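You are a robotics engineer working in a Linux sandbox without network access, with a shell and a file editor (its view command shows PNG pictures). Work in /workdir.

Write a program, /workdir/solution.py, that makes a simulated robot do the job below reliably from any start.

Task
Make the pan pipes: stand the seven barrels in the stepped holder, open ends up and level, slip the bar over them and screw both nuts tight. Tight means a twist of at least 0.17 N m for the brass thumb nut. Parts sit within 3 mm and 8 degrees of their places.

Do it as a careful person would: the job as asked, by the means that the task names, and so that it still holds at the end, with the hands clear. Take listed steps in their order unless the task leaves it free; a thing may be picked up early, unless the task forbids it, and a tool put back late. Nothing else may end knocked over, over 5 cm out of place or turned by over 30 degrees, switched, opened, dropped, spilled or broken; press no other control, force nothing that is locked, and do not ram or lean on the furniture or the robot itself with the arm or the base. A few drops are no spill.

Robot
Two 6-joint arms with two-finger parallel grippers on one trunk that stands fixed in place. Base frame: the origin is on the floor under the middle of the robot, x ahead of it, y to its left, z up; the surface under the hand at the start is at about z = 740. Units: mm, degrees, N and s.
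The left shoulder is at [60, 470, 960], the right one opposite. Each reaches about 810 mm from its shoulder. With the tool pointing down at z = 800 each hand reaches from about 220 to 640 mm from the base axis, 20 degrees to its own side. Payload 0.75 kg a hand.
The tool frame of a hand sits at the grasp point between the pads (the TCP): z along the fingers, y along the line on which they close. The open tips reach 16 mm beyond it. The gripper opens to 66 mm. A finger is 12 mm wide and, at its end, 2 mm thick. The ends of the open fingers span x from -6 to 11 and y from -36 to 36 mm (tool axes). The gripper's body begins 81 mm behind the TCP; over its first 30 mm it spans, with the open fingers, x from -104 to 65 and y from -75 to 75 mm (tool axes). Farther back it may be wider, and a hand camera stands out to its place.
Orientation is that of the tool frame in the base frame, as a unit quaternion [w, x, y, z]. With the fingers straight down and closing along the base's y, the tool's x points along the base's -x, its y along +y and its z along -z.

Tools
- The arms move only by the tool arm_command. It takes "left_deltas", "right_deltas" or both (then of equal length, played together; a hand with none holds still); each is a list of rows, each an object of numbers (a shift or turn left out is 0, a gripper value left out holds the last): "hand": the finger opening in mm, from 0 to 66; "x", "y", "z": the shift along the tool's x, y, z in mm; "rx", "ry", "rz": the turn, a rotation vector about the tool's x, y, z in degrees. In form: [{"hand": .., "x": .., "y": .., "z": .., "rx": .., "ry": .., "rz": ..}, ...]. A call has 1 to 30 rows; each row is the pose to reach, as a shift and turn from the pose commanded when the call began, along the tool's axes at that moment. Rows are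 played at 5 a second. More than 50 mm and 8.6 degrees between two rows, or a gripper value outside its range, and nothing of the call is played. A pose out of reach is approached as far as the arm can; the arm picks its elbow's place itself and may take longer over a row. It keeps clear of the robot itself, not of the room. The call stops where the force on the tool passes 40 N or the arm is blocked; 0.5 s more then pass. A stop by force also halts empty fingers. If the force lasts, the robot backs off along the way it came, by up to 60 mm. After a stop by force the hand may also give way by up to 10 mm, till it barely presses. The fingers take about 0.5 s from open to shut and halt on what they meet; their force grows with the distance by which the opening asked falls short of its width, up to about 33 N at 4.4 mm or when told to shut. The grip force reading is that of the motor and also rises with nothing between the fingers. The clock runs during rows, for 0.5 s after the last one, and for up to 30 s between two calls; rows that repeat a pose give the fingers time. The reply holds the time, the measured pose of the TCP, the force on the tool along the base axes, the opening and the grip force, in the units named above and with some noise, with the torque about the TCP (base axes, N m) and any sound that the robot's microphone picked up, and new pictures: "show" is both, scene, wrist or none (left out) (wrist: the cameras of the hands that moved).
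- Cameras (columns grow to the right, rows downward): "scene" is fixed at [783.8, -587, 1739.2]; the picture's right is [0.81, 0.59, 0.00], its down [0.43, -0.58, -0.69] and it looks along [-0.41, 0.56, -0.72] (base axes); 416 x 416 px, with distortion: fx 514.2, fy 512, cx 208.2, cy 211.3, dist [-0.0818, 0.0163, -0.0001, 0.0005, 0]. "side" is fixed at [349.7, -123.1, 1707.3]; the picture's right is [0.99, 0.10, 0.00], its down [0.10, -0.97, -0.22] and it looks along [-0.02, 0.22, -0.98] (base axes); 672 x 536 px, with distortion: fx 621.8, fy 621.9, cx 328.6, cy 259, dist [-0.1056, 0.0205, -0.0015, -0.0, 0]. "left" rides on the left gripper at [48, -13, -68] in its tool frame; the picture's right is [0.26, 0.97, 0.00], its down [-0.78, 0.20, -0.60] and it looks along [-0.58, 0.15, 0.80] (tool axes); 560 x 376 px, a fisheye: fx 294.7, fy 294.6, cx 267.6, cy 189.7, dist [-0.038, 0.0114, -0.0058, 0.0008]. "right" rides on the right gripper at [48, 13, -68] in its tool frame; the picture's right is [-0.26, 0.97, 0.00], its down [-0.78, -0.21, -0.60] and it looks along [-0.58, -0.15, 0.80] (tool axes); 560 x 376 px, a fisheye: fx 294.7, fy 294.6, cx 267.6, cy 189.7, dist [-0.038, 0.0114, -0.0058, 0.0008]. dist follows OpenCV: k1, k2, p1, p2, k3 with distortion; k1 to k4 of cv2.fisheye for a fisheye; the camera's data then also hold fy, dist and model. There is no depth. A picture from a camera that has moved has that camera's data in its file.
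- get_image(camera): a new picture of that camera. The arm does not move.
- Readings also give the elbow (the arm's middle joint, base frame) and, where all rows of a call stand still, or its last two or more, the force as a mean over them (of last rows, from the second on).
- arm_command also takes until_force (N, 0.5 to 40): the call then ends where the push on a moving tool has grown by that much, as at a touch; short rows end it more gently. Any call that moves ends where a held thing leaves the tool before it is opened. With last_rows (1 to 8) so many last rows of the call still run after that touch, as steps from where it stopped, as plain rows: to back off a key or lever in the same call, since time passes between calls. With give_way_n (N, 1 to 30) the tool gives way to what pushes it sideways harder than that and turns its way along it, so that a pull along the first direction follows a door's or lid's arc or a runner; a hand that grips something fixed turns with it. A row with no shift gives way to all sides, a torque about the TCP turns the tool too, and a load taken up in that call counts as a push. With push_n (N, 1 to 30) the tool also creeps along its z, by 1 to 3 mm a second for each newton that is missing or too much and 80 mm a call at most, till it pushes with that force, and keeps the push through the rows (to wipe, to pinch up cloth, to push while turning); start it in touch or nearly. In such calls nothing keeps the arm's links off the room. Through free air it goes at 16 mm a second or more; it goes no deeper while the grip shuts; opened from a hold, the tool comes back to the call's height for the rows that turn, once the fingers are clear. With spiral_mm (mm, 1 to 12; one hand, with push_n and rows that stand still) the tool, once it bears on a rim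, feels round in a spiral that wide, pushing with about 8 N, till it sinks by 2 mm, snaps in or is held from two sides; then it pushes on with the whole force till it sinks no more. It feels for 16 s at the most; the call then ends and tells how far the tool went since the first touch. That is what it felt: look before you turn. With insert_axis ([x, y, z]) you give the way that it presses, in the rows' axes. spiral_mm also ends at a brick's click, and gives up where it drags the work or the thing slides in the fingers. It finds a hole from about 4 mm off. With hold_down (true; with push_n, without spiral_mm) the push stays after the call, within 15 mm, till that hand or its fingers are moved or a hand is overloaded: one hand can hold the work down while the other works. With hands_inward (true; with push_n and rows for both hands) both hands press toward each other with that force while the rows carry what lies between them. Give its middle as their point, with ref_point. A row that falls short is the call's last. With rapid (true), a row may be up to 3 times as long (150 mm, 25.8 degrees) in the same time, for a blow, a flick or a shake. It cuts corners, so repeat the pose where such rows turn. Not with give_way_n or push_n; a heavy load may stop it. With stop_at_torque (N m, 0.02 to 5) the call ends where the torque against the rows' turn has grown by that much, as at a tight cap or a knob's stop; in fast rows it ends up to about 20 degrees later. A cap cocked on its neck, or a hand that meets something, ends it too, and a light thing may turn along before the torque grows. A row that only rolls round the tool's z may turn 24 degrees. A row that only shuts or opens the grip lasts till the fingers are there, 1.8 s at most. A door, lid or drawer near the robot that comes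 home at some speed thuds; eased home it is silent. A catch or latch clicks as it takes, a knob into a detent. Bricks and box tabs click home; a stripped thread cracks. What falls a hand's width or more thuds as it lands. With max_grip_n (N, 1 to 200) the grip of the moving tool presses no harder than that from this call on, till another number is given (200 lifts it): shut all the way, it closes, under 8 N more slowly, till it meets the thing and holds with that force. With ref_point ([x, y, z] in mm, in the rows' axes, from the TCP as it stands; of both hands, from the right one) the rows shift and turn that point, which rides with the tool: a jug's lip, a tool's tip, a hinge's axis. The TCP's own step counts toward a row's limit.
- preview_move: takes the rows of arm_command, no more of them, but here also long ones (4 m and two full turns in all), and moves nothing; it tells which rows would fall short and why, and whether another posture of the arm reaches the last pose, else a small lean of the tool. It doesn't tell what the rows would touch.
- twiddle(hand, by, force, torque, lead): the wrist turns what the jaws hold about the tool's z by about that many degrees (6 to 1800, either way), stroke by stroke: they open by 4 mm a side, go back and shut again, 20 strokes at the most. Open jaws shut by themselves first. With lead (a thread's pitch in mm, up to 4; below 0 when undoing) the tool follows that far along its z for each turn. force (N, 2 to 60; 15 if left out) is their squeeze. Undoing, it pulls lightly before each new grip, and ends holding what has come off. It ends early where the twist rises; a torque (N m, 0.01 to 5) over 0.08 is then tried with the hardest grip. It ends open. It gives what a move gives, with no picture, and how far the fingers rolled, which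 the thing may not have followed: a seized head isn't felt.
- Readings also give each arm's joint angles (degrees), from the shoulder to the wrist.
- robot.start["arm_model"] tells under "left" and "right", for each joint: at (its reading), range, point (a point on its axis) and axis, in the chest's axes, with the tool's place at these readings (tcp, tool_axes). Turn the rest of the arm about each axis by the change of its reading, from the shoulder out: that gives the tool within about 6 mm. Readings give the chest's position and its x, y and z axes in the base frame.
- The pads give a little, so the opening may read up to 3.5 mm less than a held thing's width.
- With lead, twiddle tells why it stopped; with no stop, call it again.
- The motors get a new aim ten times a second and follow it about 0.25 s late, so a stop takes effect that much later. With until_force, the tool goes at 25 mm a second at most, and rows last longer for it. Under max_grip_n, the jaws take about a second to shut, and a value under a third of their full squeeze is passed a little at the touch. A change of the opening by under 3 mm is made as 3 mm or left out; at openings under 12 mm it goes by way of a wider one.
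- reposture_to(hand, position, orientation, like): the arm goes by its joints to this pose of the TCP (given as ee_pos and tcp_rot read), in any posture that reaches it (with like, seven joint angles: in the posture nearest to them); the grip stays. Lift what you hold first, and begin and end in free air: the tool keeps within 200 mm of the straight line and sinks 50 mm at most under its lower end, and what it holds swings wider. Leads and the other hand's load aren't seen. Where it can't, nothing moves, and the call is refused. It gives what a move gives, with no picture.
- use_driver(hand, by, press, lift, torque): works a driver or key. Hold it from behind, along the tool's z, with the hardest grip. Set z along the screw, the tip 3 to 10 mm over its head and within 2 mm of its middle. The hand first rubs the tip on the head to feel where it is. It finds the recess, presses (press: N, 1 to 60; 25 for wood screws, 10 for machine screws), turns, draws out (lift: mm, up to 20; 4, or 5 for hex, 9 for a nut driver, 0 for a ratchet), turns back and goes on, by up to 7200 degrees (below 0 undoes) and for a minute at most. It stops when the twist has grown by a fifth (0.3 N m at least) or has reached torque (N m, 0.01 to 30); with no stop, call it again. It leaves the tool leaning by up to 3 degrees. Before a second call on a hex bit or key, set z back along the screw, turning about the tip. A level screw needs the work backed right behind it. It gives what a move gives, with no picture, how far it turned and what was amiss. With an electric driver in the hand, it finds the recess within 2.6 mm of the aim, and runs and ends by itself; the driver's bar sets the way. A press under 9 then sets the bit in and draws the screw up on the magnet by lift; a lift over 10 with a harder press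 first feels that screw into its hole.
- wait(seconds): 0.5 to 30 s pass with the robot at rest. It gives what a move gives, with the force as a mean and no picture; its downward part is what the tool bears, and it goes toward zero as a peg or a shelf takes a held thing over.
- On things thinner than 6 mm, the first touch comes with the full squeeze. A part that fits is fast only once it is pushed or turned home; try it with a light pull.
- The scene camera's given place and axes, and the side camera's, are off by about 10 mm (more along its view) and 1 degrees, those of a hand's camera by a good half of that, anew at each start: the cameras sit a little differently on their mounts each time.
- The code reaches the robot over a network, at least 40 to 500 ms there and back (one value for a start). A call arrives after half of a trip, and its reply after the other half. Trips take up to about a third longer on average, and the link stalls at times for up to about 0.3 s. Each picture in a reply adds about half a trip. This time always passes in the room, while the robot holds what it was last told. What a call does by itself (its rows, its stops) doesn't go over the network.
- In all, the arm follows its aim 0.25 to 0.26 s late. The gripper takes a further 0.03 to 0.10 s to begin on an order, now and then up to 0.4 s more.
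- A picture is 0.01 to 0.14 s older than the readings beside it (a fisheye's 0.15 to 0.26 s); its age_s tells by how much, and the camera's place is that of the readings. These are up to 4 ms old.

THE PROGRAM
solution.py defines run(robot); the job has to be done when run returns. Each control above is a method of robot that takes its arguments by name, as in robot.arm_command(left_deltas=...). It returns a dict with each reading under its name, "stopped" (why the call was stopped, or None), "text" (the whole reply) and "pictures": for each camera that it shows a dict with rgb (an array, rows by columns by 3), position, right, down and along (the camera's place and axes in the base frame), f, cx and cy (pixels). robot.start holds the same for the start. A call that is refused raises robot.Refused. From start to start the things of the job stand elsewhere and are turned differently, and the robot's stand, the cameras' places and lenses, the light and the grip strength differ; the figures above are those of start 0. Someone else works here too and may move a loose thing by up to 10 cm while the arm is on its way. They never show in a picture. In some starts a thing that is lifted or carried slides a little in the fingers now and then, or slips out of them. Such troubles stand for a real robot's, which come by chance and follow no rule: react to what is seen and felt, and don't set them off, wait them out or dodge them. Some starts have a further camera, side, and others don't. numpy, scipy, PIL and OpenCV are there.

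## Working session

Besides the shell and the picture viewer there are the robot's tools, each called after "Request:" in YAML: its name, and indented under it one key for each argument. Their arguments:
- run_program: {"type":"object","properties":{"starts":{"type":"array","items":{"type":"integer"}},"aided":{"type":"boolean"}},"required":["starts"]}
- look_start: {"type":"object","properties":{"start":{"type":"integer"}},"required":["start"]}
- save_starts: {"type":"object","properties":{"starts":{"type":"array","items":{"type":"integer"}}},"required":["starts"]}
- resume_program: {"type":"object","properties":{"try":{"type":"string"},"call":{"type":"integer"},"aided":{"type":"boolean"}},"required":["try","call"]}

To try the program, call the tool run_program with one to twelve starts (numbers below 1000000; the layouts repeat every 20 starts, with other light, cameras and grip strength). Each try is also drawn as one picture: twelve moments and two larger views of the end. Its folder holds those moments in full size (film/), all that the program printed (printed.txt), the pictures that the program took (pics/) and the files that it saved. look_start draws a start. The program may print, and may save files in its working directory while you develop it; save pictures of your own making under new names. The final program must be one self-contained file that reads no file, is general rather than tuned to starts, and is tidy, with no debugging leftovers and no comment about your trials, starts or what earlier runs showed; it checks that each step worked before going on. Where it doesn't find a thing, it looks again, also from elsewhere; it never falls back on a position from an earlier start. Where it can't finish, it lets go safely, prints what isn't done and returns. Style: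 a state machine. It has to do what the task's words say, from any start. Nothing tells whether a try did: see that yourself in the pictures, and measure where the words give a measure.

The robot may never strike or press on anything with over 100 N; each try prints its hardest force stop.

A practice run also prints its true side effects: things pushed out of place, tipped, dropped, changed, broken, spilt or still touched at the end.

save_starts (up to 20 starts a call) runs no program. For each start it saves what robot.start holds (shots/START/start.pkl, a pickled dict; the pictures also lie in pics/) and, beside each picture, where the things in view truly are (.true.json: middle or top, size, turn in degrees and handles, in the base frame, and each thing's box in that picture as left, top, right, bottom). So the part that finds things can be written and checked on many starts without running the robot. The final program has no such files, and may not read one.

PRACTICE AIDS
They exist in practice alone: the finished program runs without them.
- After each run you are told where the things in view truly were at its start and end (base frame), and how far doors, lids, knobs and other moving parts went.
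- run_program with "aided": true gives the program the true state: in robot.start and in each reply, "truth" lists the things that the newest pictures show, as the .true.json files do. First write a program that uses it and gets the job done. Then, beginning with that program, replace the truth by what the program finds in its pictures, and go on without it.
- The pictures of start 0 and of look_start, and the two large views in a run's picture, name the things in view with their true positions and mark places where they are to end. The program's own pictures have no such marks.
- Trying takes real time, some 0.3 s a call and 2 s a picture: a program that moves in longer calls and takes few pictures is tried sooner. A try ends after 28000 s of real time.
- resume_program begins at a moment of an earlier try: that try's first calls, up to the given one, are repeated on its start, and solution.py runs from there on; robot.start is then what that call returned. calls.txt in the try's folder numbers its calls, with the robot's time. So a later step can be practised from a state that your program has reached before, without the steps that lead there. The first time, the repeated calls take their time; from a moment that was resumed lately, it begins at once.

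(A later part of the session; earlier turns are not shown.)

```bash
cd /workdir && grep -h DROPPED runs/037_*/printed.txt | wc -l; for p in "0 1" "2 2" "2 3"; do set -- $p; echo "## $p"; grep -v '^\.\.\.' runs/037_start$1/printed.txt | grep -A26 "DROPPED left nut $2" | cut -c1-230; done; cat src/blob.py | sed -n 1,5p; cat tmp/b3.py | head -50
```

```text
61
## 0 1
DROPPED left nut 1 t 596.3 call 271 f 1.00 [ 45.7  88.7 150.6] z[-0.4 -0.1 57.3] [(array([ 63., 129.,  18.]), 180), (array([ -93., -273.,   13.]), 90)]
== carry left nut call 271 t 596 real 668
left nut: it slipped out
== recover left nut call 271 t 596 real 668
== search left nut call 272 t 598 real 668
  look 273 l th0 az15 d [-0.1 -0.3 -0.3] [-0.  -0.   0.2] board:284/0.92 fingers:115/1.00 holder:26/0.88  
  look 275 l th15 az-135 d [0.2 0.1 0.6] [-0.1  0.  -0.1] board:343/0.75 fingers:100/0.85 holder:72/0.81  
  look 276 l th30 az-60 d [-0.   0.4  0.7] [ 0.1 -0.1 -0. ] board:178/0.90 fingers:109/0.97 holder:75/0.92  
      resting 1.5s spot [ 46.1  98.5 130.7] 
  look 277 l th15 az-75 d [-0.5 -0.1 -0.1] [-0.1 -0.1  0.1] board:320/0.92 fingers:113/0.96 holder:72/0.97  
  look 278 l th-0 az-75 d [0.1 0.1 0. ] [-0.   0.   0.1] board:290/0.92 fingers:108/0.81 holder:31/0.77  
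  look 280 l th15 az75 d [ 0.1 -0.3 -0.7] [ 0.1 -0.1  0. ] board:299/0.91 fingers:114/0.99  
  look 282 l th15 az-165 d [ 0.4 -0.2  0.1] [-0.1 -0.  -0.1] board:377/0.75 fingers:97/0.81 holder:63/0.84  
      resting 1.2s spot [ 66.  127.1  25.3] [ 63.  129.1  11. ] z[ 0.   0.  57.3] match 0.66 holes 0.000 stray 0.11
  look 282 l th15 az-165 d [ 0. -0.  0.] [ 0.  0. -0.] board:374/0.75 fingers:97/0.80 holder:62/0.85 left nut:30/0.57  | est-true [ 1.6  0.5 -1.1] tilt 0/180
== pick left nut call 282 t 642 real 710
  look 284 l th10 az-90 d [ 0.  -0.3 -0.3] [-0.1 -0.1  0. ] board:218/0.92 fingers:108/0.59 holder:39/0.87 left nut:72/0.62  | est-true [ 0.1  0.2 -3.4] tilt 1/180
      recheck left nut gain 0.011 match 0.95 d [ 0. -1.  0.] 0.0deg [ 63.  129.2   7.6] z[ 0.5  0.2 57.3]
      descend 287 2.7 (-0.3 0.1 14) (-1.3 0.9 8|2) (-2.4 1.2 1|6)
RECOVERED left nut t 662.0
DROPPED left nut 2 t 675.4 call 295 f 1.00 [ 46.6  87.2 150.9] z[-0.2 -0.2 57.3] [(array([ 45.,  87., 117.]), 180), (array([ -93., -273.,   13.]), 90)]
== carry left nut call 295 t 675 real 750
left nut: it slipped out
== recover left nut call 295 t 675 real 750
== search left nut call 296 t 677 real 751
  look 297 l th15 az180 d [-0.1  0.1  0.4] [ 0.1 -0.   0. ] board:440/0.83 fingers:109/0.85 holder:98/0.89  
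  look 299 l th15 az-45 d [-0.6  0.1 -0. ] [ 0.  0. -0.] board:178/0.95 fingers:114/1.00 holder:64/0.95  
## 2 2
DROPPED left nut 2 t 856.6 call 330 f 0.69 [ 24.4 121.7 152.9] z[ 0.4 -0.3 57.3] [(array([ 24., 127.,  18.]), 180), (array([  54., -320.,    7.]), 0)]
== carry left nut call 330 t 857 real 907
left nut: it slipped out
== recover left nut call 330 t 857 real 907
== search left nut call 331 t 858 real 908
  look 332 l th0 az-75 d [0.2 0.3 0.3] [-0.1 -0.  -0. ] board:333/0.90 fingers:134/0.99 holder:67/0.90  
  look 334 l th15 az45 d [-0.1 -0.1 -0.1] [-0.1 -0.1  0. ] board:248/0.97 fingers:130/0.87 holder:83/0.69  
  look 336 l th15 az-150 d [-0.   0.2 -0.1] [-0.1  0.  -0. ] board:369/0.79 fingers:125/0.83 holder:33/0.82  
      resting 1.0s spot [ 23.7 124.4  25.9] [ 24.6 126.8  10.9] z[ 1.  -3.1 57.2] match 0.57 holes 0.000 stray 0.17
  look 336 l th15 az-150 d [ 0.  0. -0.] [-0.  0.  0.] board:363/0.80 fingers:125/0.83 holder:33/0.82 left nut:36/0.33 REFUTED {'left nut'} | est-true [ 0.7 -0.6 -0.1] tilt 3/180
== pick left nut call 336 t 878 real 927
  look 338 l th7 az-76 d [0.3 0.1 0.1] [-0. -0. -0.] board:236/0.83 fingers:136/0.85 holder:66/0.86 left nut:80/0.62  | est-true [-0.   0.7 -2.2] tilt 3/180
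      recheck left nut gain 0.026 match 0.90 d [-0. -1.  0.] 41.2deg [ 23.9 128.    8.8] z[ 0.8 -2.5 57.2]
      descend 341 1.0 (-0.2 -1.0 14) (-0.6 0.6 8|2) (-0.3 1.0 -1|2)
RECOVERED left nut t 899.3
DROPPED left nut 3 t 911.7 call 349 f 0.39 [ 31.6 112.5 147.8] z[ 7.3 -2.8 56.8] [(array([ 27., 141.,  18.]), 180), (array([  54., -320.,    7.]), 0)]
== carry left nut call 349 t 912 real 958
left nut: it slipped out
== recover left nut call 349 t 912 real 958
== search left nut call 350 t 913 real 959
  look 351 l th1 az-30 d [-0.1 -0.2  0.4] [-0.  -0.1  0. ] board:253/0.91 fingers:128/0.89 holder:36/0.92  
  look 353 l th15 az-180 d [-0.2 -0.2 -0.2] [ 0.2  0.  -0.1] board:263/0.90 fingers:128/0.87 holder:93/0.82  
  look 355 l th30 az60 d [ 0.2 -0.3  0.2] [ 0.1 -0.   0.1] board:242/0.97 fingers:135/1.00 holder:16/0.94  
      resting 2.0s spot [ 15.5 125.4 104.8] [ 27.  139.9  11. ] z[ 0.   0.  57.3] match 0.81 holes 0.031 stray 0.01
  look 356 l th-0 az75 d [ 0.1  0.1 -0.1] [ 0.  -0.1  0. ] board:276/0.93 fingers:129/1.00  
  look 358 l th15 az-119 d [-0.1  0.1 -0.3] [-0.1  0.1 -0.1] board:388/0.85 fingers:128/0.88 holder:35/0.66  
  look 359 l th15 az-30 d [-0.2  0.   0.3] [-0.1 -0.1  0. ] board:374/0.95 fingers:130/0.95 holder:30/0.90  
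## 2 3
DROPPED left nut 3 t 911.7 call 349 f 0.39 [ 31.6 112.5 147.8] z[ 7.3 -2.8 56.8] [(array([ 27., 141.,  18.]), 180), (array([  54., -320.,    7.]), 0)]
== carry left nut call 349 t 912 real 958
left nut: it slipped out
== recover left nut call 349 t 912 real 958
== search left nut call 350 t 913 real 959
  look 351 l th1 az-30 d [-0.1 -0.2  0.4] [-0.  -0.1  0. ] board:253/0.91 fingers:128/0.89 holder:36/0.92  
  look 353 l th15 az-180 d [-0.2 -0.2 -0.2] [ 0.2  0.  -0.1] board:263/0.90 fingers:128/0.87 holder:93/0.82  
  look 355 l th30 az60 d [ 0.2 -0.3  0.2] [ 0.1 -0.   0.1] board:242/0.97 fingers:135/1.00 holder:16/0.94  
      resting 2.0s spot [ 15.5 125.4 104.8] [ 27.  139.9  11. ] z[ 0.   0.  57.3] match 0.81 holes 0.031 stray 0.01
  look 356 l th-0 az75 d [ 0.1  0.1 -0.1] [ 0.  -0.1  0. ] board:276/0.93 fingers:129/1.00  
  look 358 l th15 az-119 d [-0.1  0.1 -0.3] [-0.1  0.1 -0.1] board:388/0.85 fingers:128/0.88 holder:35/0.66  
  look 359 l th15 az-30 d [-0.2  0.   0.3] [-0.1 -0.1  0. ] board:374/0.95 fingers:130/0.95 holder:30/0.90  
      resting 0.9s spot [ 27.9 141.1  18.7] [ 27.4 140.6  25. ] z[  0.    0.  -57.3] match 0.77 holes 0.038 stray 0.01
  look 359 l th15 az-30 d [-0.1  0.  -0. ] [-0. -0. -0.] board:374/0.94 fingers:130/0.95 holder:32/0.91  | est-true [ 0.4 -0.4  0. ] tilt 180/180
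== pick left nut call 359 t 960 real 1005
  look 362 l th30 az-135 d [-0.3 -0.2  0.2] [ 0. -0. -0.] board:319/0.93 fingers:130/0.73  | est-true [ 0.4 -0.4  0. ] tilt 180/180
      recheck left nut gain 0.005 match 0.86 d [0.5 0.5 0. ] 0.0deg [ 27.4 140.6  25. ] z[  0.    0.  -57.3]
      descend 365 1.4 (-0.4 -0.5 12) (-0.3 -0.1 7|2) (-1.4 -0.2 -1|1)
== carry left nut call 367 t 986 real 1034
  look 370 l th-46 az-135 d [0.2 0.3 0.1] [0.1 0.  0.1] board:278/0.96 fingers:119/0.97  | est-true [-0.2  0.2  0.5] tilt 104/104
      recheck left nut gain 0.007 match 0.94 d [-0.3 -0.3  0.3] 4.1deg hand [-1.2  0.   6.4] 149.8
== lay left nut call 371 t 1008 real 1066
      descend 374 0.9 (2.1 -2.5 23) (0.9 -0.6 17|2) (-0.0 -0.2 9|3) (0.7 -0.6 1|7)
== search left nut call 376 t 1019 real 1080
  look 378 l th0 az-75 d [ 0.1 -0.4 -0.4] [-0.  -0.1  0.1] board:509/0.84 fingers:132/0.86 holder:57/0.86  
  look 380 l th16 az90 d [ 0.1 -0.1  0.7] [ 0.1 -0.1 -0.1] board:219/0.97 fingers:133/0.92  
  look 381 l th30 az15 d [-0.3 -0.3 -0.2] [0.  0.1 0.2] board:270/0.89 fingers:135/0.97 holder:18/1.00  
# ---------------------------------------------------------------- finding a loose part by its colour

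TONE_AXES = unit([[1, -1, 0], [1, 1, -2], [1, 1, 1]])
TONES = SHADES @ TONE_AXES.T

exec(open('/workdir/exp/lib.py').read())
L,S=load('/workdir/runs/008_start3')
for s in S:
    if s['n']>=12:
        w,a=fresh(s['before']); v=s['view']; name='green' if s['n']<47 else 'red' if s['n']<82 else 'purple'
        p=w.parts[name]
        if p.arm: w.loosen(p,spread(1,1))
        r=w.observe(a,v,s['wanted']); sd=np.sqrt(np.diag(w.cov)[p.slot])
        print(s['n'],name,P(p.pose),'top',apply(p.pose,[0,0,BARRELS[name][0]]),'sd',sd[:3],w.marks.get(name),r[1],'hold',P(w.pose_of('holder'))if 0 else '',w.pose_of(name)[:3,3]-apply(w.pose_of('holder'),hole_mouth(name)))
        overlay(w,a,v,s['wanted'],f"/workdir/tmp/o{s['n']:04d}_left.jpg")
```

```bash
cd /workdir; ls; ls old runs | head -100; wc -l src/*.py; cat mk.sh; cmp solution.py old/final_031.py && echo same
```

```text
dump.py
exp
mk.sh
old
pics
runs
shots
solution.py
src
start0
tmp
up.py
v
old:
dev_033.py
final_031.py
geo.py
kin.py
kit.py
src_019
src_025
src_026
src_027
src_031
track.py

runs:
002_start0
003_start5
003_start6
003_start7
004_start5
005_start1
005_start10
005_start2
005_start8
006_start1
007_start1
008_start3
009_start3
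010_start3
011_start5
012_start5
013_start5
014_start5
015_start5
016_start5
017_start5
018_start0
018_start11
018_start17
019_start3
020_start3
021_start3
022_start3
022_start5
023_start3
023_start5
024_start3
024_start5
025_start0
025_start2
025_start3
025_start4
026_start1
026_start10
026_start11
026_start17
026_start2
026_start9
027_start1
027_start12
027_start13
027_start16
027_start19
027_start2
028_start2
029_start11
029_start12
029_start14
029_start18
029_start2
029_start3
030_start0
030_start15
030_start16
030_start4
030_start5
030_start6
031_start120
031_start143
031_start164
031_start187
031_start215
031_start230
032_start241
032_start262
032_start285
032_start308
032_start329
032_start359
033_start164
033_start262
033_start285
033_start308
033_start329
033_start359
034_start406
034_start431
034_start452
034_start473
034_start494
034_start516
  212 src/arm.py
  125 src/blob.py
  144 src/geo.py
  563 src/job.py
   46 src/kin.py
  101 src/kit.py
  297 src/plan.py
  196 src/track.py
  165 src/world.py
 1849 total
#!/bin/bash
# mk.sh final | mk.sh [extra files] (dev build)
cd /workdir; S="src/geo.py src/kin.py src/track.py src/kit.py src/world.py src/blob.py src/arm.py src/plan.py src/job.py"
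if [ "$1" != final ]; then S="$S exp/dev.py $*"; fi
python3 -c "import sys; open('solution.py','w').write('\n\n\n'.join(open(f).read().strip() for f in sys.argv[1:])+'\n')" $S
python3 -c "exec(open('solution.py').read())"
same
```

```bash
cd /workdir; cat src/job.py
```

```text
# ---------------------------------------------------------------- moving about and looking

class Crew:
    """Both arms. One works while the other waits beside its shoulder."""

    def __init__(self, robot):
        self.robot, self.world = robot, World()
        self.arms = [Arm(robot, self.world, side) for side in ('left', 'right')]
        self.arm, self.name = None, None
        self.marks, self.seated = Marks(), set()

    @property
    def part(self):
        return self.world.parts[self.name]

    @property
    def piece(self):
        return PIECES[self.name]

    def holding(self):
        return self.name is not None and self.part.arm is not None

    def seat(self, name=None):
        return self.world.pose_of('holder') @ PIECES[name or self.name].seat

    def scenery(self):
        return [(part.pose, part.solids) for name, part in self.world.parts.items()
                if part.known and not part.arm and name != self.name]

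    def raised(self, tool):
        """This pose, lifted till the hand and its load clear everything."""
        lowest = apply(tool, hand_outline(self.arm.width)[0])[:, 2].min()
        if self.holding():
            lowest = min(lowest, self.piece.bottom(tool @ self.part.pose))
        return shifted(z=max(SAFE_Z - lowest, 0)) @ tool

    def rise(self):
        arm, tool = self.arm, self.arm.tool()
        if self.raised(tool)[2, 3] > tool[2, 3] + 4:
            path = list(itertools.takewhile(arm.allows, map(arm.joints, line(tool, self.raised(tool), 10))))
            if path:
                arm.play(path)

    def swing(self, tool, **options):
        self.rise()
        arm, path = self.arm, []
        for q in arm.sweep(arm.joints(tool)):
            higher = arm.joints(self.raised(arm.tool(q)))
            path.append(higher if arm.allows(higher) else q)
        arm.play(path, **options)

    def park(self):
        if self.arm:
            self.swing(inv(self.world.site.pose) @ hand_pose(self.arm.chain.shoulder + (300, 0, 100), 0))
        self.arm = self.arm if self.holding() else None

    def travel(self, arm, tool, hand=None):
        """Go over everything to a pose and look from there."""
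        if arm is not self.arm:
            self.park()
            self.arm = arm
        above = self.raised(tool)
        if above[2, 3] < tool[2, 3] + 1:
            self.swing(above, hand=hand, hold=2, look=True)
        else:
            self.swing(above, hand=hand)
            arm.slide(tool, 6, hold=2, look=True)

    def observe(self, rounds=3):
        """Learn from the working hand's newest picture. The board may have slid. Seated barrels go with the holder."""
        world, tied = self.world, self.seated & set(BARRELS)
        wanted = ['fingers'] + [name for name, part in world.parts.items() if part.known and name not in tied]
        before = world.save()
        self.marks = world.observe(self.arm, self.arm.view, wanted, rounds)
        if self.marks.refute('board'):
            world.restore(before)
            world.loosen(world.site, spread((4, 4, 0), (0, 0, 1)))
            self.marks = world.observe(self.arm, self.arm.view, wanted, 6)
        if self.marks.refute('board') and not self.marks.confirm('holder'):
            world.restore(before)
            world.site.known = False
            raise Trouble('the board is not where it should be')
        for name in tied:
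            world.parts[name].pose = self.seat(name)

    def go_and_see(self, target, avoid=(), arms=None, floor=SAFE_Z, hand=50, along=(0, 0, 0)):
        """Take a picture of a point. Returns the direction of the view, or None if no hand can show it."""
        arm, tool = viewpoint(Terrain(self.world), arms or self.arms, target, self.scenery(), avoid, floor, along)
        if arm:
            self.travel(arm, *(self.raised(tool), None) if self.holding() else (tool, hand))
            return unit(target - arm.camera()[:3, 3])

    def sight(self):
        names, parts, _ = self.world.scene(self.arm)
        others = [part for name, part in zip(names, parts) if name != self.name]
        return Sight(self.arm.view, self.arm.camera(), others, self.piece)

    def recheck(self, moves, pivot):
        """Fit the part at work to its colour in the newest picture.

        Returns its best pose, how much better that is, and the match: from 1 (there) to -1 (not there).
        """
        pose = self.world.pose_of(self.name)
        patch = self.sight().patch(apply(pose, self.piece.middle))
        before = patch.score(pose)
        pose = climb(lambda trial: patch.score(trial)[0], pose, pivot, moves, 4)[1]
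        after = patch.score(pose)
        cover = max(before[1], after[1], 1e-3)
        return pose, (after[0] - before[0]) / cover, after[0] / cover

    def reconsider(self, sure, *placing):
        """Try the part at work in another pose. That is kept if its edges fit better or, where sure, no worse."""
        before, marks = self.world.save(), self.marks
        self.world.put(self.part, *placing)
        self.observe(4)
        if self.marks.share(self.name) < marks.share(self.name) + (-.05 if sure else .1):
            self.world.restore(before)
            self.marks = marks

    def lose(self, why):
        self.world.put(self.part, self.world.pose_of(self.name), spread(0, 0))
        self.part.known = False
        self.seated.discard(self.name)
        raise Trouble(why)

    def grasp(self, tool, tolerance=1.4):
        """Lower the open fingers round the part at work and shut them."""
        if self.arm.descend(PAD, apply(tool, PAD), tolerance) > 3:
            raise Trouble('the fingers did not get round it')
        self.arm.still(3, hand=0)
        if abs(self.arm.width + 1 - self.piece.width) > 3:
            self.lose('the fingers missed it')

    def let_go(self, pose):
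        self.arm.still(3, hand=self.piece.parted)
        self.world.put(self.part, pose, spread((.4, .4, 1), .5))
        self.arm.slide(shifted(z=35) @ self.arm.tool(), 4, hold=1, look=True)

    def check_grip(self):
        if self.arm.width < self.piece.width - 5:
            self.lose('it slipped out')

    def check_load(self):
        """Learn from the newest picture with a part in the hand. Tells whether it has slid in the fingers."""
        arm, part, before = self.arm, self.part, self.part.pose
        self.check_grip()
        self.observe()
        axes, radius = arm.tool()[:3, :3].T, self.piece.radius
        moves = np.array([[*axes[0], 0, 0, 0], [*axes[2], 0, 0, 0], [0, 0, 0, *axes[1] / radius]])
        pose, gain, match = self.recheck(moves, apply(inv(part.pose), PAD))
        held = inv(arm.tool()) @ pose
        if gain > .05 and match > .4:
            sure = gain > .1 + .025 * radius * np.linalg.norm(difference(part.pose, held)[3:])
            self.reconsider(sure, held, spread((2, .2, 2), (.5, 3, .5)), arm, shifted(*PAD))
        change = part.pose @ inv(before)
        return np.linalg.norm(apply(change, PAD) - PAD) > 4 or np.linalg.norm(rotvec(change[:3, :3])) > 6 * DEG

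    def check_place(self):
        """Learn from the newest picture, which has to show the part at work about where it is thought to rest."""
        self.observe()
        pose, gain, match = self.recheck(np.diag([1, 1, 1, 0, 0, 1 / self.piece.radius])[[0, 1, 5]], self.piece.middle)
        if gain > .05 and match > .4:
            self.reconsider(gain > .15, pose, spread((1.5, 1.5, .5), 1))
        if self.marks.refute(self.name) or match < .1 and not self.marks.confirm(self.name):
            self.lose('it is not where it should be')

    def check_seat(self):
        """The newest picture has to show the part at work in its seat."""
        self.observe()
        pose, gain, match = self.recheck(np.eye(6)[[2]], self.piece.middle)
        if self.marks.refute(self.name) or match < .1 and not self.marks.confirm(self.name):
            self.lose('it is not in its seat')
        if pose[2, 3] > self.seat()[2, 3] + 4 and gain > .1:
            self.lose('it stands too high')

    def settle(self):
        """Note the part at work as seated."""
        self.seated.add(self.name)
        if self.name not in NUTS:
            self.world.put(self.part, self.seat(), spread((.5, .5, .05), (.05, .05, .3)))

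    def pose_near(self, spot, along):
        """How the part at work rests near a spot (None if it is not there), and the spot as three views place it.

        The first two views go along that vector and against it.
        """
        directions, sights, eyes, points = [], [], [self.arm.camera()[:3, 3]], [spot]
        for sign in (1, -1, 0):
            directions.append(self.go_and_see(spot, directions, along=sign * along))
            if directions[-1] is None:
                return None, spot
            self.observe()
            sights.append(self.sight())
            eye = sights[-1].camera[:3, 3]
            near = [point for point in sights[-1].spots() if angle_between(point - eye, spot - eye) < .2]
            if near:
                eyes.append(eye)
                points.append(min(near, key=lambda point: angle_between(point - eye, spot - eye)))
                spot = meeting_point(eyes, points)
        likely = [self.seat(), self.part.pose] + [home[0] for home in self.piece.homes]
        return resting_pose(sights, spot, Terrain(self.world), likely), spot

    def examine(self, spot):
        """Find the part at work near a spot. A barrel that lies is looked at from both ends, to tell the open one."""
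        pose, spot = self.pose_near(spot, np.zeros(3))
        if pose is not None:
            middle, lying = apply(pose, self.piece.middle), self.name in BARRELS and tilt_of(pose) > .5
            if lying or np.linalg.norm(middle - spot) > 12:
                pose, _ = self.pose_near(middle, lying * pose[:3, 2] * (1, 1, 0))
        if pose is None:
            return False
        self.world.put(self.part, pose, spread(1.5, 1.5))
        self.observe(4)
        if self.marks.refute(self.name):
            self.part.known = False
            return False
        way = apply(self.part.pose, self.piece.middle) - apply(self.seat(), self.piece.middle)
        if np.hypot(*way[:2]) < 4 and -9 < way[2] < 3 and (self.name in NUTS or tilt_of(self.part.pose) < 8 * DEG):
            self.part.pose = shifted(z=way[2]) @ self.seat()
            self.settle()
        return True


# ---------------------------------------------------------------- the job

MARK, MOST_TURNS, MOST_SECONDS = .18, THREAD + 2, 4500
TRIES = {'survey': 6, 'search': 12, 'pick': 16, 'drag': 8, 'carry': 40, 'spin': 80, 'tighten': 50,
         'inspect': 8, 'give_up': 2, 'leave': 3}
OFFSETS = [(0, 0, 0), (0, 0, 0)] + [(1.3 * math.cos(a), 1.3 * math.sin(a), 0) for a in np.radians([0, 180, 90, 270])]


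class Job(Crew):
    """The state machine: each state is a method that returns the next one."""

    def __init__(self, robot):
        super().__init__(robot)
        self.tries, self.misses, self.turns, self.stops = (collections.Counter() for _ in range(4))
        self.tight, self.inspected, self.ending = set(), False, False
        self.berth = self.way = self.tilt = self.azimuths = None

    def run(self):
        state = self.wake
        while state:
            key = self.name, state.__name__
            self.tries[key] += 1
            late = not self.ending and max(arm.clock for arm in self.arms) > MOST_SECONDS
            try:
                if self.tries[key] <= TRIES.get(state.__name__, 100) and not late:
                    state = state()
                else:
                    state = None if self.ending else self.give_up
            except (Trouble, self.robot.Refused) as trouble:
                print(f'{self.name or "kit"}: {trouble}')
                state = state if self.ending else self.recover
        left = [name for name in PIECES if name not in (self.tight if name in NUTS else self.seated)]
        print('Not done: ' + ', '.join(left) if left else 'The pan pipes are made.')

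    def wake(self):
        """Learn how each camera sits on its hand, and clear the view of the table."""
        shifts = np.arange(-12, 12.1, 1.5)
        for arm in self.arms:
            self.world.snap(arm, arm.view, ['fingers'], grid(shifts, shifts, np.arange(-21, 22, 3), [0], [0], [0]))
            self.world.observe(arm, arm.view, ['fingers'], 4)
        for self.arm in self.arms:
            self.park()
        return self.survey

    def survey(self):
        """Find the board, and learn how the arms and their cameras truly stand."""
        world, turns = self.world, np.arange(-8, 8.1) * DEG
        self.park()
        guesses = board_guesses(View(self.robot.get_image(camera='scene')['pictures']['scene']))
        if not guesses:
            raise Trouble('the board is not in sight')
        guesses.sort(key=lambda pose: -pose[0, 0])
        before = world.save()
        world.put(world.site, guesses[self.misses['board'] % 3 // 2], spread((30, 30, 8), (.2, .2, 3)))
        try:
            for arm in [self.arm] if self.holding() else reversed(self.arms):
                toward = 70 * unit(apply(inv(world.site.pose), arm.chain.shoulder) * (0, 1, 0)) + 20 * UP
                sights = [self.go_and_see(toward, arms=[arm], floor=230 - 25 * (self.misses['board'] % 2), hand=30)]
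                world.snap(arm, arm.view, ['board', 'holder', 'bar'], grid([0], [0], [0], turns, turns, turns[::2]))
                self.observe(6)
                for hand in (10, 40):
                    sights.append(self.go_and_see(1.5 * toward, sights, [arm], SAFE_Z + 20, hand))
                    self.observe(4)
                if not (self.marks.confirm('board') and self.marks.confirm('holder')):
                    raise Trouble('the board is not where it seemed')
        except Trouble:
            world.restore(before)
            world.site.known = False
            self.misses['board'] += 1
            raise
        return self.carry if self.holding() else self.choose

    def choose(self):
        for self.name in PIECES:
            if self.name == 'bar' and not self.inspected:
                return self.inspect
            if not self.part.known:
                return self.search
            if self.name not in self.seated:
                return self.pick
            if self.name in NUTS and self.name not in self.tight and self.turns[self.name] <= MOST_TURNS:
                return self.reach_nut
        return self.leave

    def search(self):
        """Look for the part where it was last, then over the table, and wider each time."""
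        terrain, last = Terrain(self.world), apply(self.part.pose, self.piece.middle)
        last[2], wide = min(last[2], terrain.under(last) + 25), 380 + 20 * self.tries[self.name, 'search']
        if self.arm and self.tries[self.name, 'pick'] and self.examine(last):
            return self.choose
        ground = grid(range(-wide, wide + 1, 40), range(-wide, wide + 1, 40), [0])
        ground[:, 2] = terrain.under(ground) + 5
        places = apply(self.world.site.pose, ground)
        near = np.min([np.linalg.norm(places - arm.chain.shoulder, axis=1) for arm in self.arms], 0) < 760
        ground = ground[near & (places[:, 0] > 220) & (abs(places[:, 1]) < HALF_WIDTH)]
        unseen, tried = ground[np.argsort(np.linalg.norm(ground - last, axis=1))], []
        while len(unseen):
            target, unseen = unseen[0], unseen[1:]
            if self.go_and_see(target, floor=SAFE_Z + 30, hand=66) is None:
                continue
            self.observe()
            sight = self.sight()
            unseen = unseen[~sight.shows(unseen)]
            for spot in sorted(sight.spots(), key=lambda spot: np.linalg.norm(spot - last)):
                fresh = all(np.linalg.norm(spot - other) > 25 for other in tried)
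                if fresh and np.linalg.norm((ground - spot)[:, :2], axis=1).min() < 40:
                    tried.append(spot)
                    if self.examine(spot):
                        return self.choose
        raise Trouble('it is nowhere to be seen')

    def plan(self, start, holder=None):
        """The next move with the part at work, with narrower margins only if need be; None if there is none."""
        for give in (1.5, 3) if holder else (0, 1.5):
            move = route(Terrain(self.world, self.name, give), self.arms, self.piece, self.seat(), start, holder)
            if move:
                return move
        return None

    def pick(self):
        world, part, piece = self.world, self.part, self.piece
        lying = piece.symmetric and tilt_of(part.pose) > .1
        start = along_axis(part.pose[:3, 2], part.pose[:3, 3]) if lying else part.pose
        move = self.plan(start)
        if not move:
            return self.drag
        arm, grip, _, _ = move
        grip = inv(part.pose) @ start @ grip
        above = apply(part.pose, piece.corners)[:, 2].max() + 15 - apply(part.pose @ grip, PAD)[2]
        self.travel(arm, shifted(z=above) @ part.pose @ grip, piece.opening)
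        self.check_place()
        arm.slide(shifted(z=above - 8) @ part.pose @ grip, 2)
        self.grasp(part.pose @ grip)
        held = piece.pinched(inv(arm.tool()) @ part.pose)
        world.put(part, held, spread((.6, .15, .6), (.3, 1.5, .3)), arm, shifted(*PAD))
        self.tight.discard(self.name)
        self.turns[self.name] = self.stops[self.name] = 0
        arm.slide(shifted(z=25) @ arm.tool(), 3)
        return self.carry

    def drag(self):
        """Draw a part that lies where no grip fits into the open, and look for it anew."""
        part, start = self.part, self.part.pose
        low = apply(start, self.piece.corners)[:, 2].max() < BOARD_TOP + 30
        move = low and way_out(Terrain(self.world, self.name, 1.5), self.arms, self.piece, start)
        if not move:
            self.lose('no hand gets at it')
        arm, tip, tool, way = move
        self.travel(arm, shifted(z=25) @ tool, 0)
        try:
            self.check_place()
            tool = shifted(*part.pose[:3, 3] - start[:3, 3]) @ tool
            arm.slide(shifted(z=14) @ tool, 2)
            if arm.descend(tip, apply(tool, tip), 1.4) > 3:
                raise Trouble('the fingertips did not get onto it')
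            pressed = shifted(z=-PRESS) @ tool
            part.pose, part.known = shifted(*way) @ part.pose, False
            arm.glide(line(tool, pressed, 1) + line(pressed, shifted(*way) @ pressed, 2))
        finally:
            self.rise()
        return self.search

    def target(self):
        return self.seat() if self.berth.final else self.berth.pose

    def over_target(self, up):
        """The tool pose that holds the part this high over the place where it is to end."""
        drop = self.way[2, 3] if self.berth.lead_in else 0
        return shifted(z=up - drop) @ self.target() @ self.way @ inv(self.part.pose)

    def carry(self):
        self.check_grip()
        move = self.plan(self.part.pose, self.arm)
        if not move:
            raise Trouble('this grip takes it nowhere')
        _, _, self.berth, self.way = move
        self.travel(self.arm, self.over_target(self.berth.lead_in + 30))
        if self.check_load():
            raise Trouble('it slid in the fingers')
        self.arm.slide(self.over_target(self.berth.lead_in + 20), 2)
        return self.insert if self.berth.lead_in else self.lay

    def lay(self):
        self.arm.descend(PAD, apply(self.over_target(-1), PAD))
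        self.let_go(self.target())
        self.part.known = False
        return self.choose

    def insert(self):
        """Line the part up just over the rim, then lower it. Once it is well in, it can be left to slide home."""
        arm, part, drop, rim = self.arm, self.part, self.way[2, 3], self.berth.lead_in
        offset = OFFSETS[self.misses[self.name] % len(OFFSETS)]

        def lower(up, **options):
            arm.descend(part.pose[:3, 3], self.target()[:3, 3] + offset + up * UP, **options)

        lower(rim + 3, tolerance=1)
        arm.look()
        if self.check_load():
            raise Trouble('it slid in the fingers')
        lower(rim + 3, tolerance=.8)
        lower(drop - 1.5, rim=rim - drop + 1.5, feels=16 if self.piece.small else 4)
        arm.look()
        self.check_load()
        pose = self.world.pose_of(self.name)
        gap = pose[:3, 3] - self.target()[:3, 3]
        if np.hypot(*gap[:2]) > 4.5 or gap[2] > max(rim - 8, 4) or tilt_of(pose) > 10 * DEG:
            self.misses[self.name] += 1
            raise Trouble('it did not go in')
        self.let_go(self.target())
        if self.berth.final:
            self.check_seat()
            self.settle()
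        return self.choose

    def on_stud(self, up):
        """The place of the nut at work when it is this high over the bar."""
        return apply(self.world.pose_of('holder'), (0, NUTS[self.name], POST_TOP + BAR_THICK + up))

    def nut_height(self):
        return np.clip(self.part.pose[2, 3] - self.on_stud(0)[2], 0, THREAD)

    def round_nut(self, up):
        """The tool poses of a stroke, this high over the grip on the nut."""
        return [turning_pose(self.on_stud(self.nut_height() + up), azimuth, self.tilt) for azimuth in self.azimuths]

    def nearly_down(self):
        return self.turns[self.name] > THREAD - .25 or self.stops[self.name] > 1

    def grip_nut(self, up, tolerance):
        self.world.put(self.part, frame(None, self.on_stud(self.nut_height())), spread((.2, .2, 1), .2))
        self.check_seat()
        self.arm.slide(self.round_nut(14)[0], 3)
        self.grasp(self.round_nut(up)[0], tolerance)

    def stroke_done(self):
        """How many steps of the stroke the hand has come."""
        return int(np.argmax([np.trace(pose[:3, :3].T @ self.arm.tool()[:3, :3]) for pose in self.round_nut(0)]))

    def turn_nut(self, up, steps, **options):
        """Go on with the stroke, and count the turn. Tells whether the nut's twist stopped it."""
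        first = self.stroke_done()
        try:
            self.arm.glide(self.round_nut(up)[first + 1:first + 1 + steps], **options)
        except Stopped as stop:
            if 'torque' not in str(stop):
                raise
            return True
        finally:
            turned = (self.azimuths[first] - self.azimuths[self.stroke_done()]) / (2 * math.pi)
            self.part.pose = frame(None, self.on_stud(self.nut_height() - turned))
            self.turns[self.name] += turned
            self.world.loosen(self.world.site, spread((1, 1, 0), (0, 0, .3)))
        return False

    def release_nut(self, next_stroke):
        self.arm.still(3, hand=self.piece.parted)
        self.arm.slide(shifted(z=26) @ self.arm.tool(), 4)
        if next_stroke is None:
            return self.choose
        self.arm.play(self.arm.path(self.round_nut(26)[self.stroke_done()::-1]), hold=2, look=True)
        return next_stroke

    def reach_nut(self):
        """Bring a hand over the nut: for long strokes or, once the nut is nearly down, for short and slow ones."""
        terrain = Terrain(self.world, self.name)
        arm, self.tilt, self.azimuths = longest_stroke(terrain, self.arms, self.piece, self.on_stud(0))
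        if self.nearly_down():
            self.azimuths = np.arange(self.azimuths[-15:][0], self.azimuths[-1], -2 * DEG)
        self.travel(arm, self.round_nut(26)[0], self.piece.parted)
        return self.tighten if self.nearly_down() else self.spin

    def spin(self):
        """Run the nut down by one long stroke, pressing lightly."""
        name = self.name
        self.grip_nut(0, 2)
        to_go = (THREAD - .15 - self.turns[name]) * 2 * math.pi / (self.azimuths[0] - self.azimuths[1])
        stopped = self.turn_nut(-2, math.ceil(to_go), stop_at_torque=MARK)
        self.stops[name] = self.stops[name] + 1 if stopped and self.stroke_done() < 8 else 0
        return self.release_nut(None if self.nearly_down() else self.spin)

    def tighten(self):
        """Turn the nut till the twist passes the mark, and a little farther, since the wrist springs back at a stop.

        It is tight when it has had its turns and stops stroke after stroke.
        """
        name, third = self.name, len(self.azimuths) // 3
        self.grip_nut(1, 1.5)
        if self.turn_nut(1, 2 * third, stop_at_torque=MARK):
            self.stops[name] += 1
            self.turn_nut(1, third)
        else:
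            self.stops[name] = max(self.stops[name] - 1, 0)
        if self.stops[name] >= (3 if self.turns[name] > THREAD else 6):
            self.tight.add(name)
            print(f'{name}: tight; {self.stops[name]} strokes met {MARK} N m, after {self.turns[name]:.1f} turns')
        going_on = name not in self.tight and self.nearly_down() and self.turns[name] <= MOST_TURNS
        return self.release_nut(self.tighten if going_on else None)

    def inspect(self):
        """Look the barrels over from two sides before the bar goes on."""
        directions, matches = [], collections.Counter()
        for _ in range(2):
            top = apply(self.world.pose_of('holder'), (0, 0, STUD_TOP))
            directions.append(self.go_and_see(top, directions, floor=SAFE_Z + 30))
            self.observe()
            for self.name in BARRELS:
                matches[self.name] += self.recheck(np.eye(6)[[2]], self.piece.middle)[2]
        for self.name in BARRELS:
            if matches[self.name] < .2:
                self.lose('it has left its seat')
        self.inspected = True
        return self.choose

    def recover(self):
        if self.arm and self.name and not self.holding():
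            self.arm.still(2, hand=min(max(self.arm.width + 4, self.piece.parted), 66))
        if not self.world.site.known:
            return self.survey
        return self.carry if self.holding() else self.choose

    def give_up(self):
        """Set down what is held, as it is, on the freest place of the board."""
        self.ending = True
        if self.holding():
            pose, spot = self.world.pose_of(self.name), Terrain(self.world).free_spots(0)[0]
            move = shifted(*spot - (*apply(pose, self.piece.middle)[:2], self.piece.bottom(pose)))
            tool = move @ self.arm.tool()
            self.travel(self.arm, shifted(z=20) @ tool)
            self.arm.descend(PAD, apply(tool, PAD))
            self.let_go(move @ pose)
        return self.leave

    def leave(self):
        self.ending = True
        self.park()


def run(robot):
    Job(robot).run()
```

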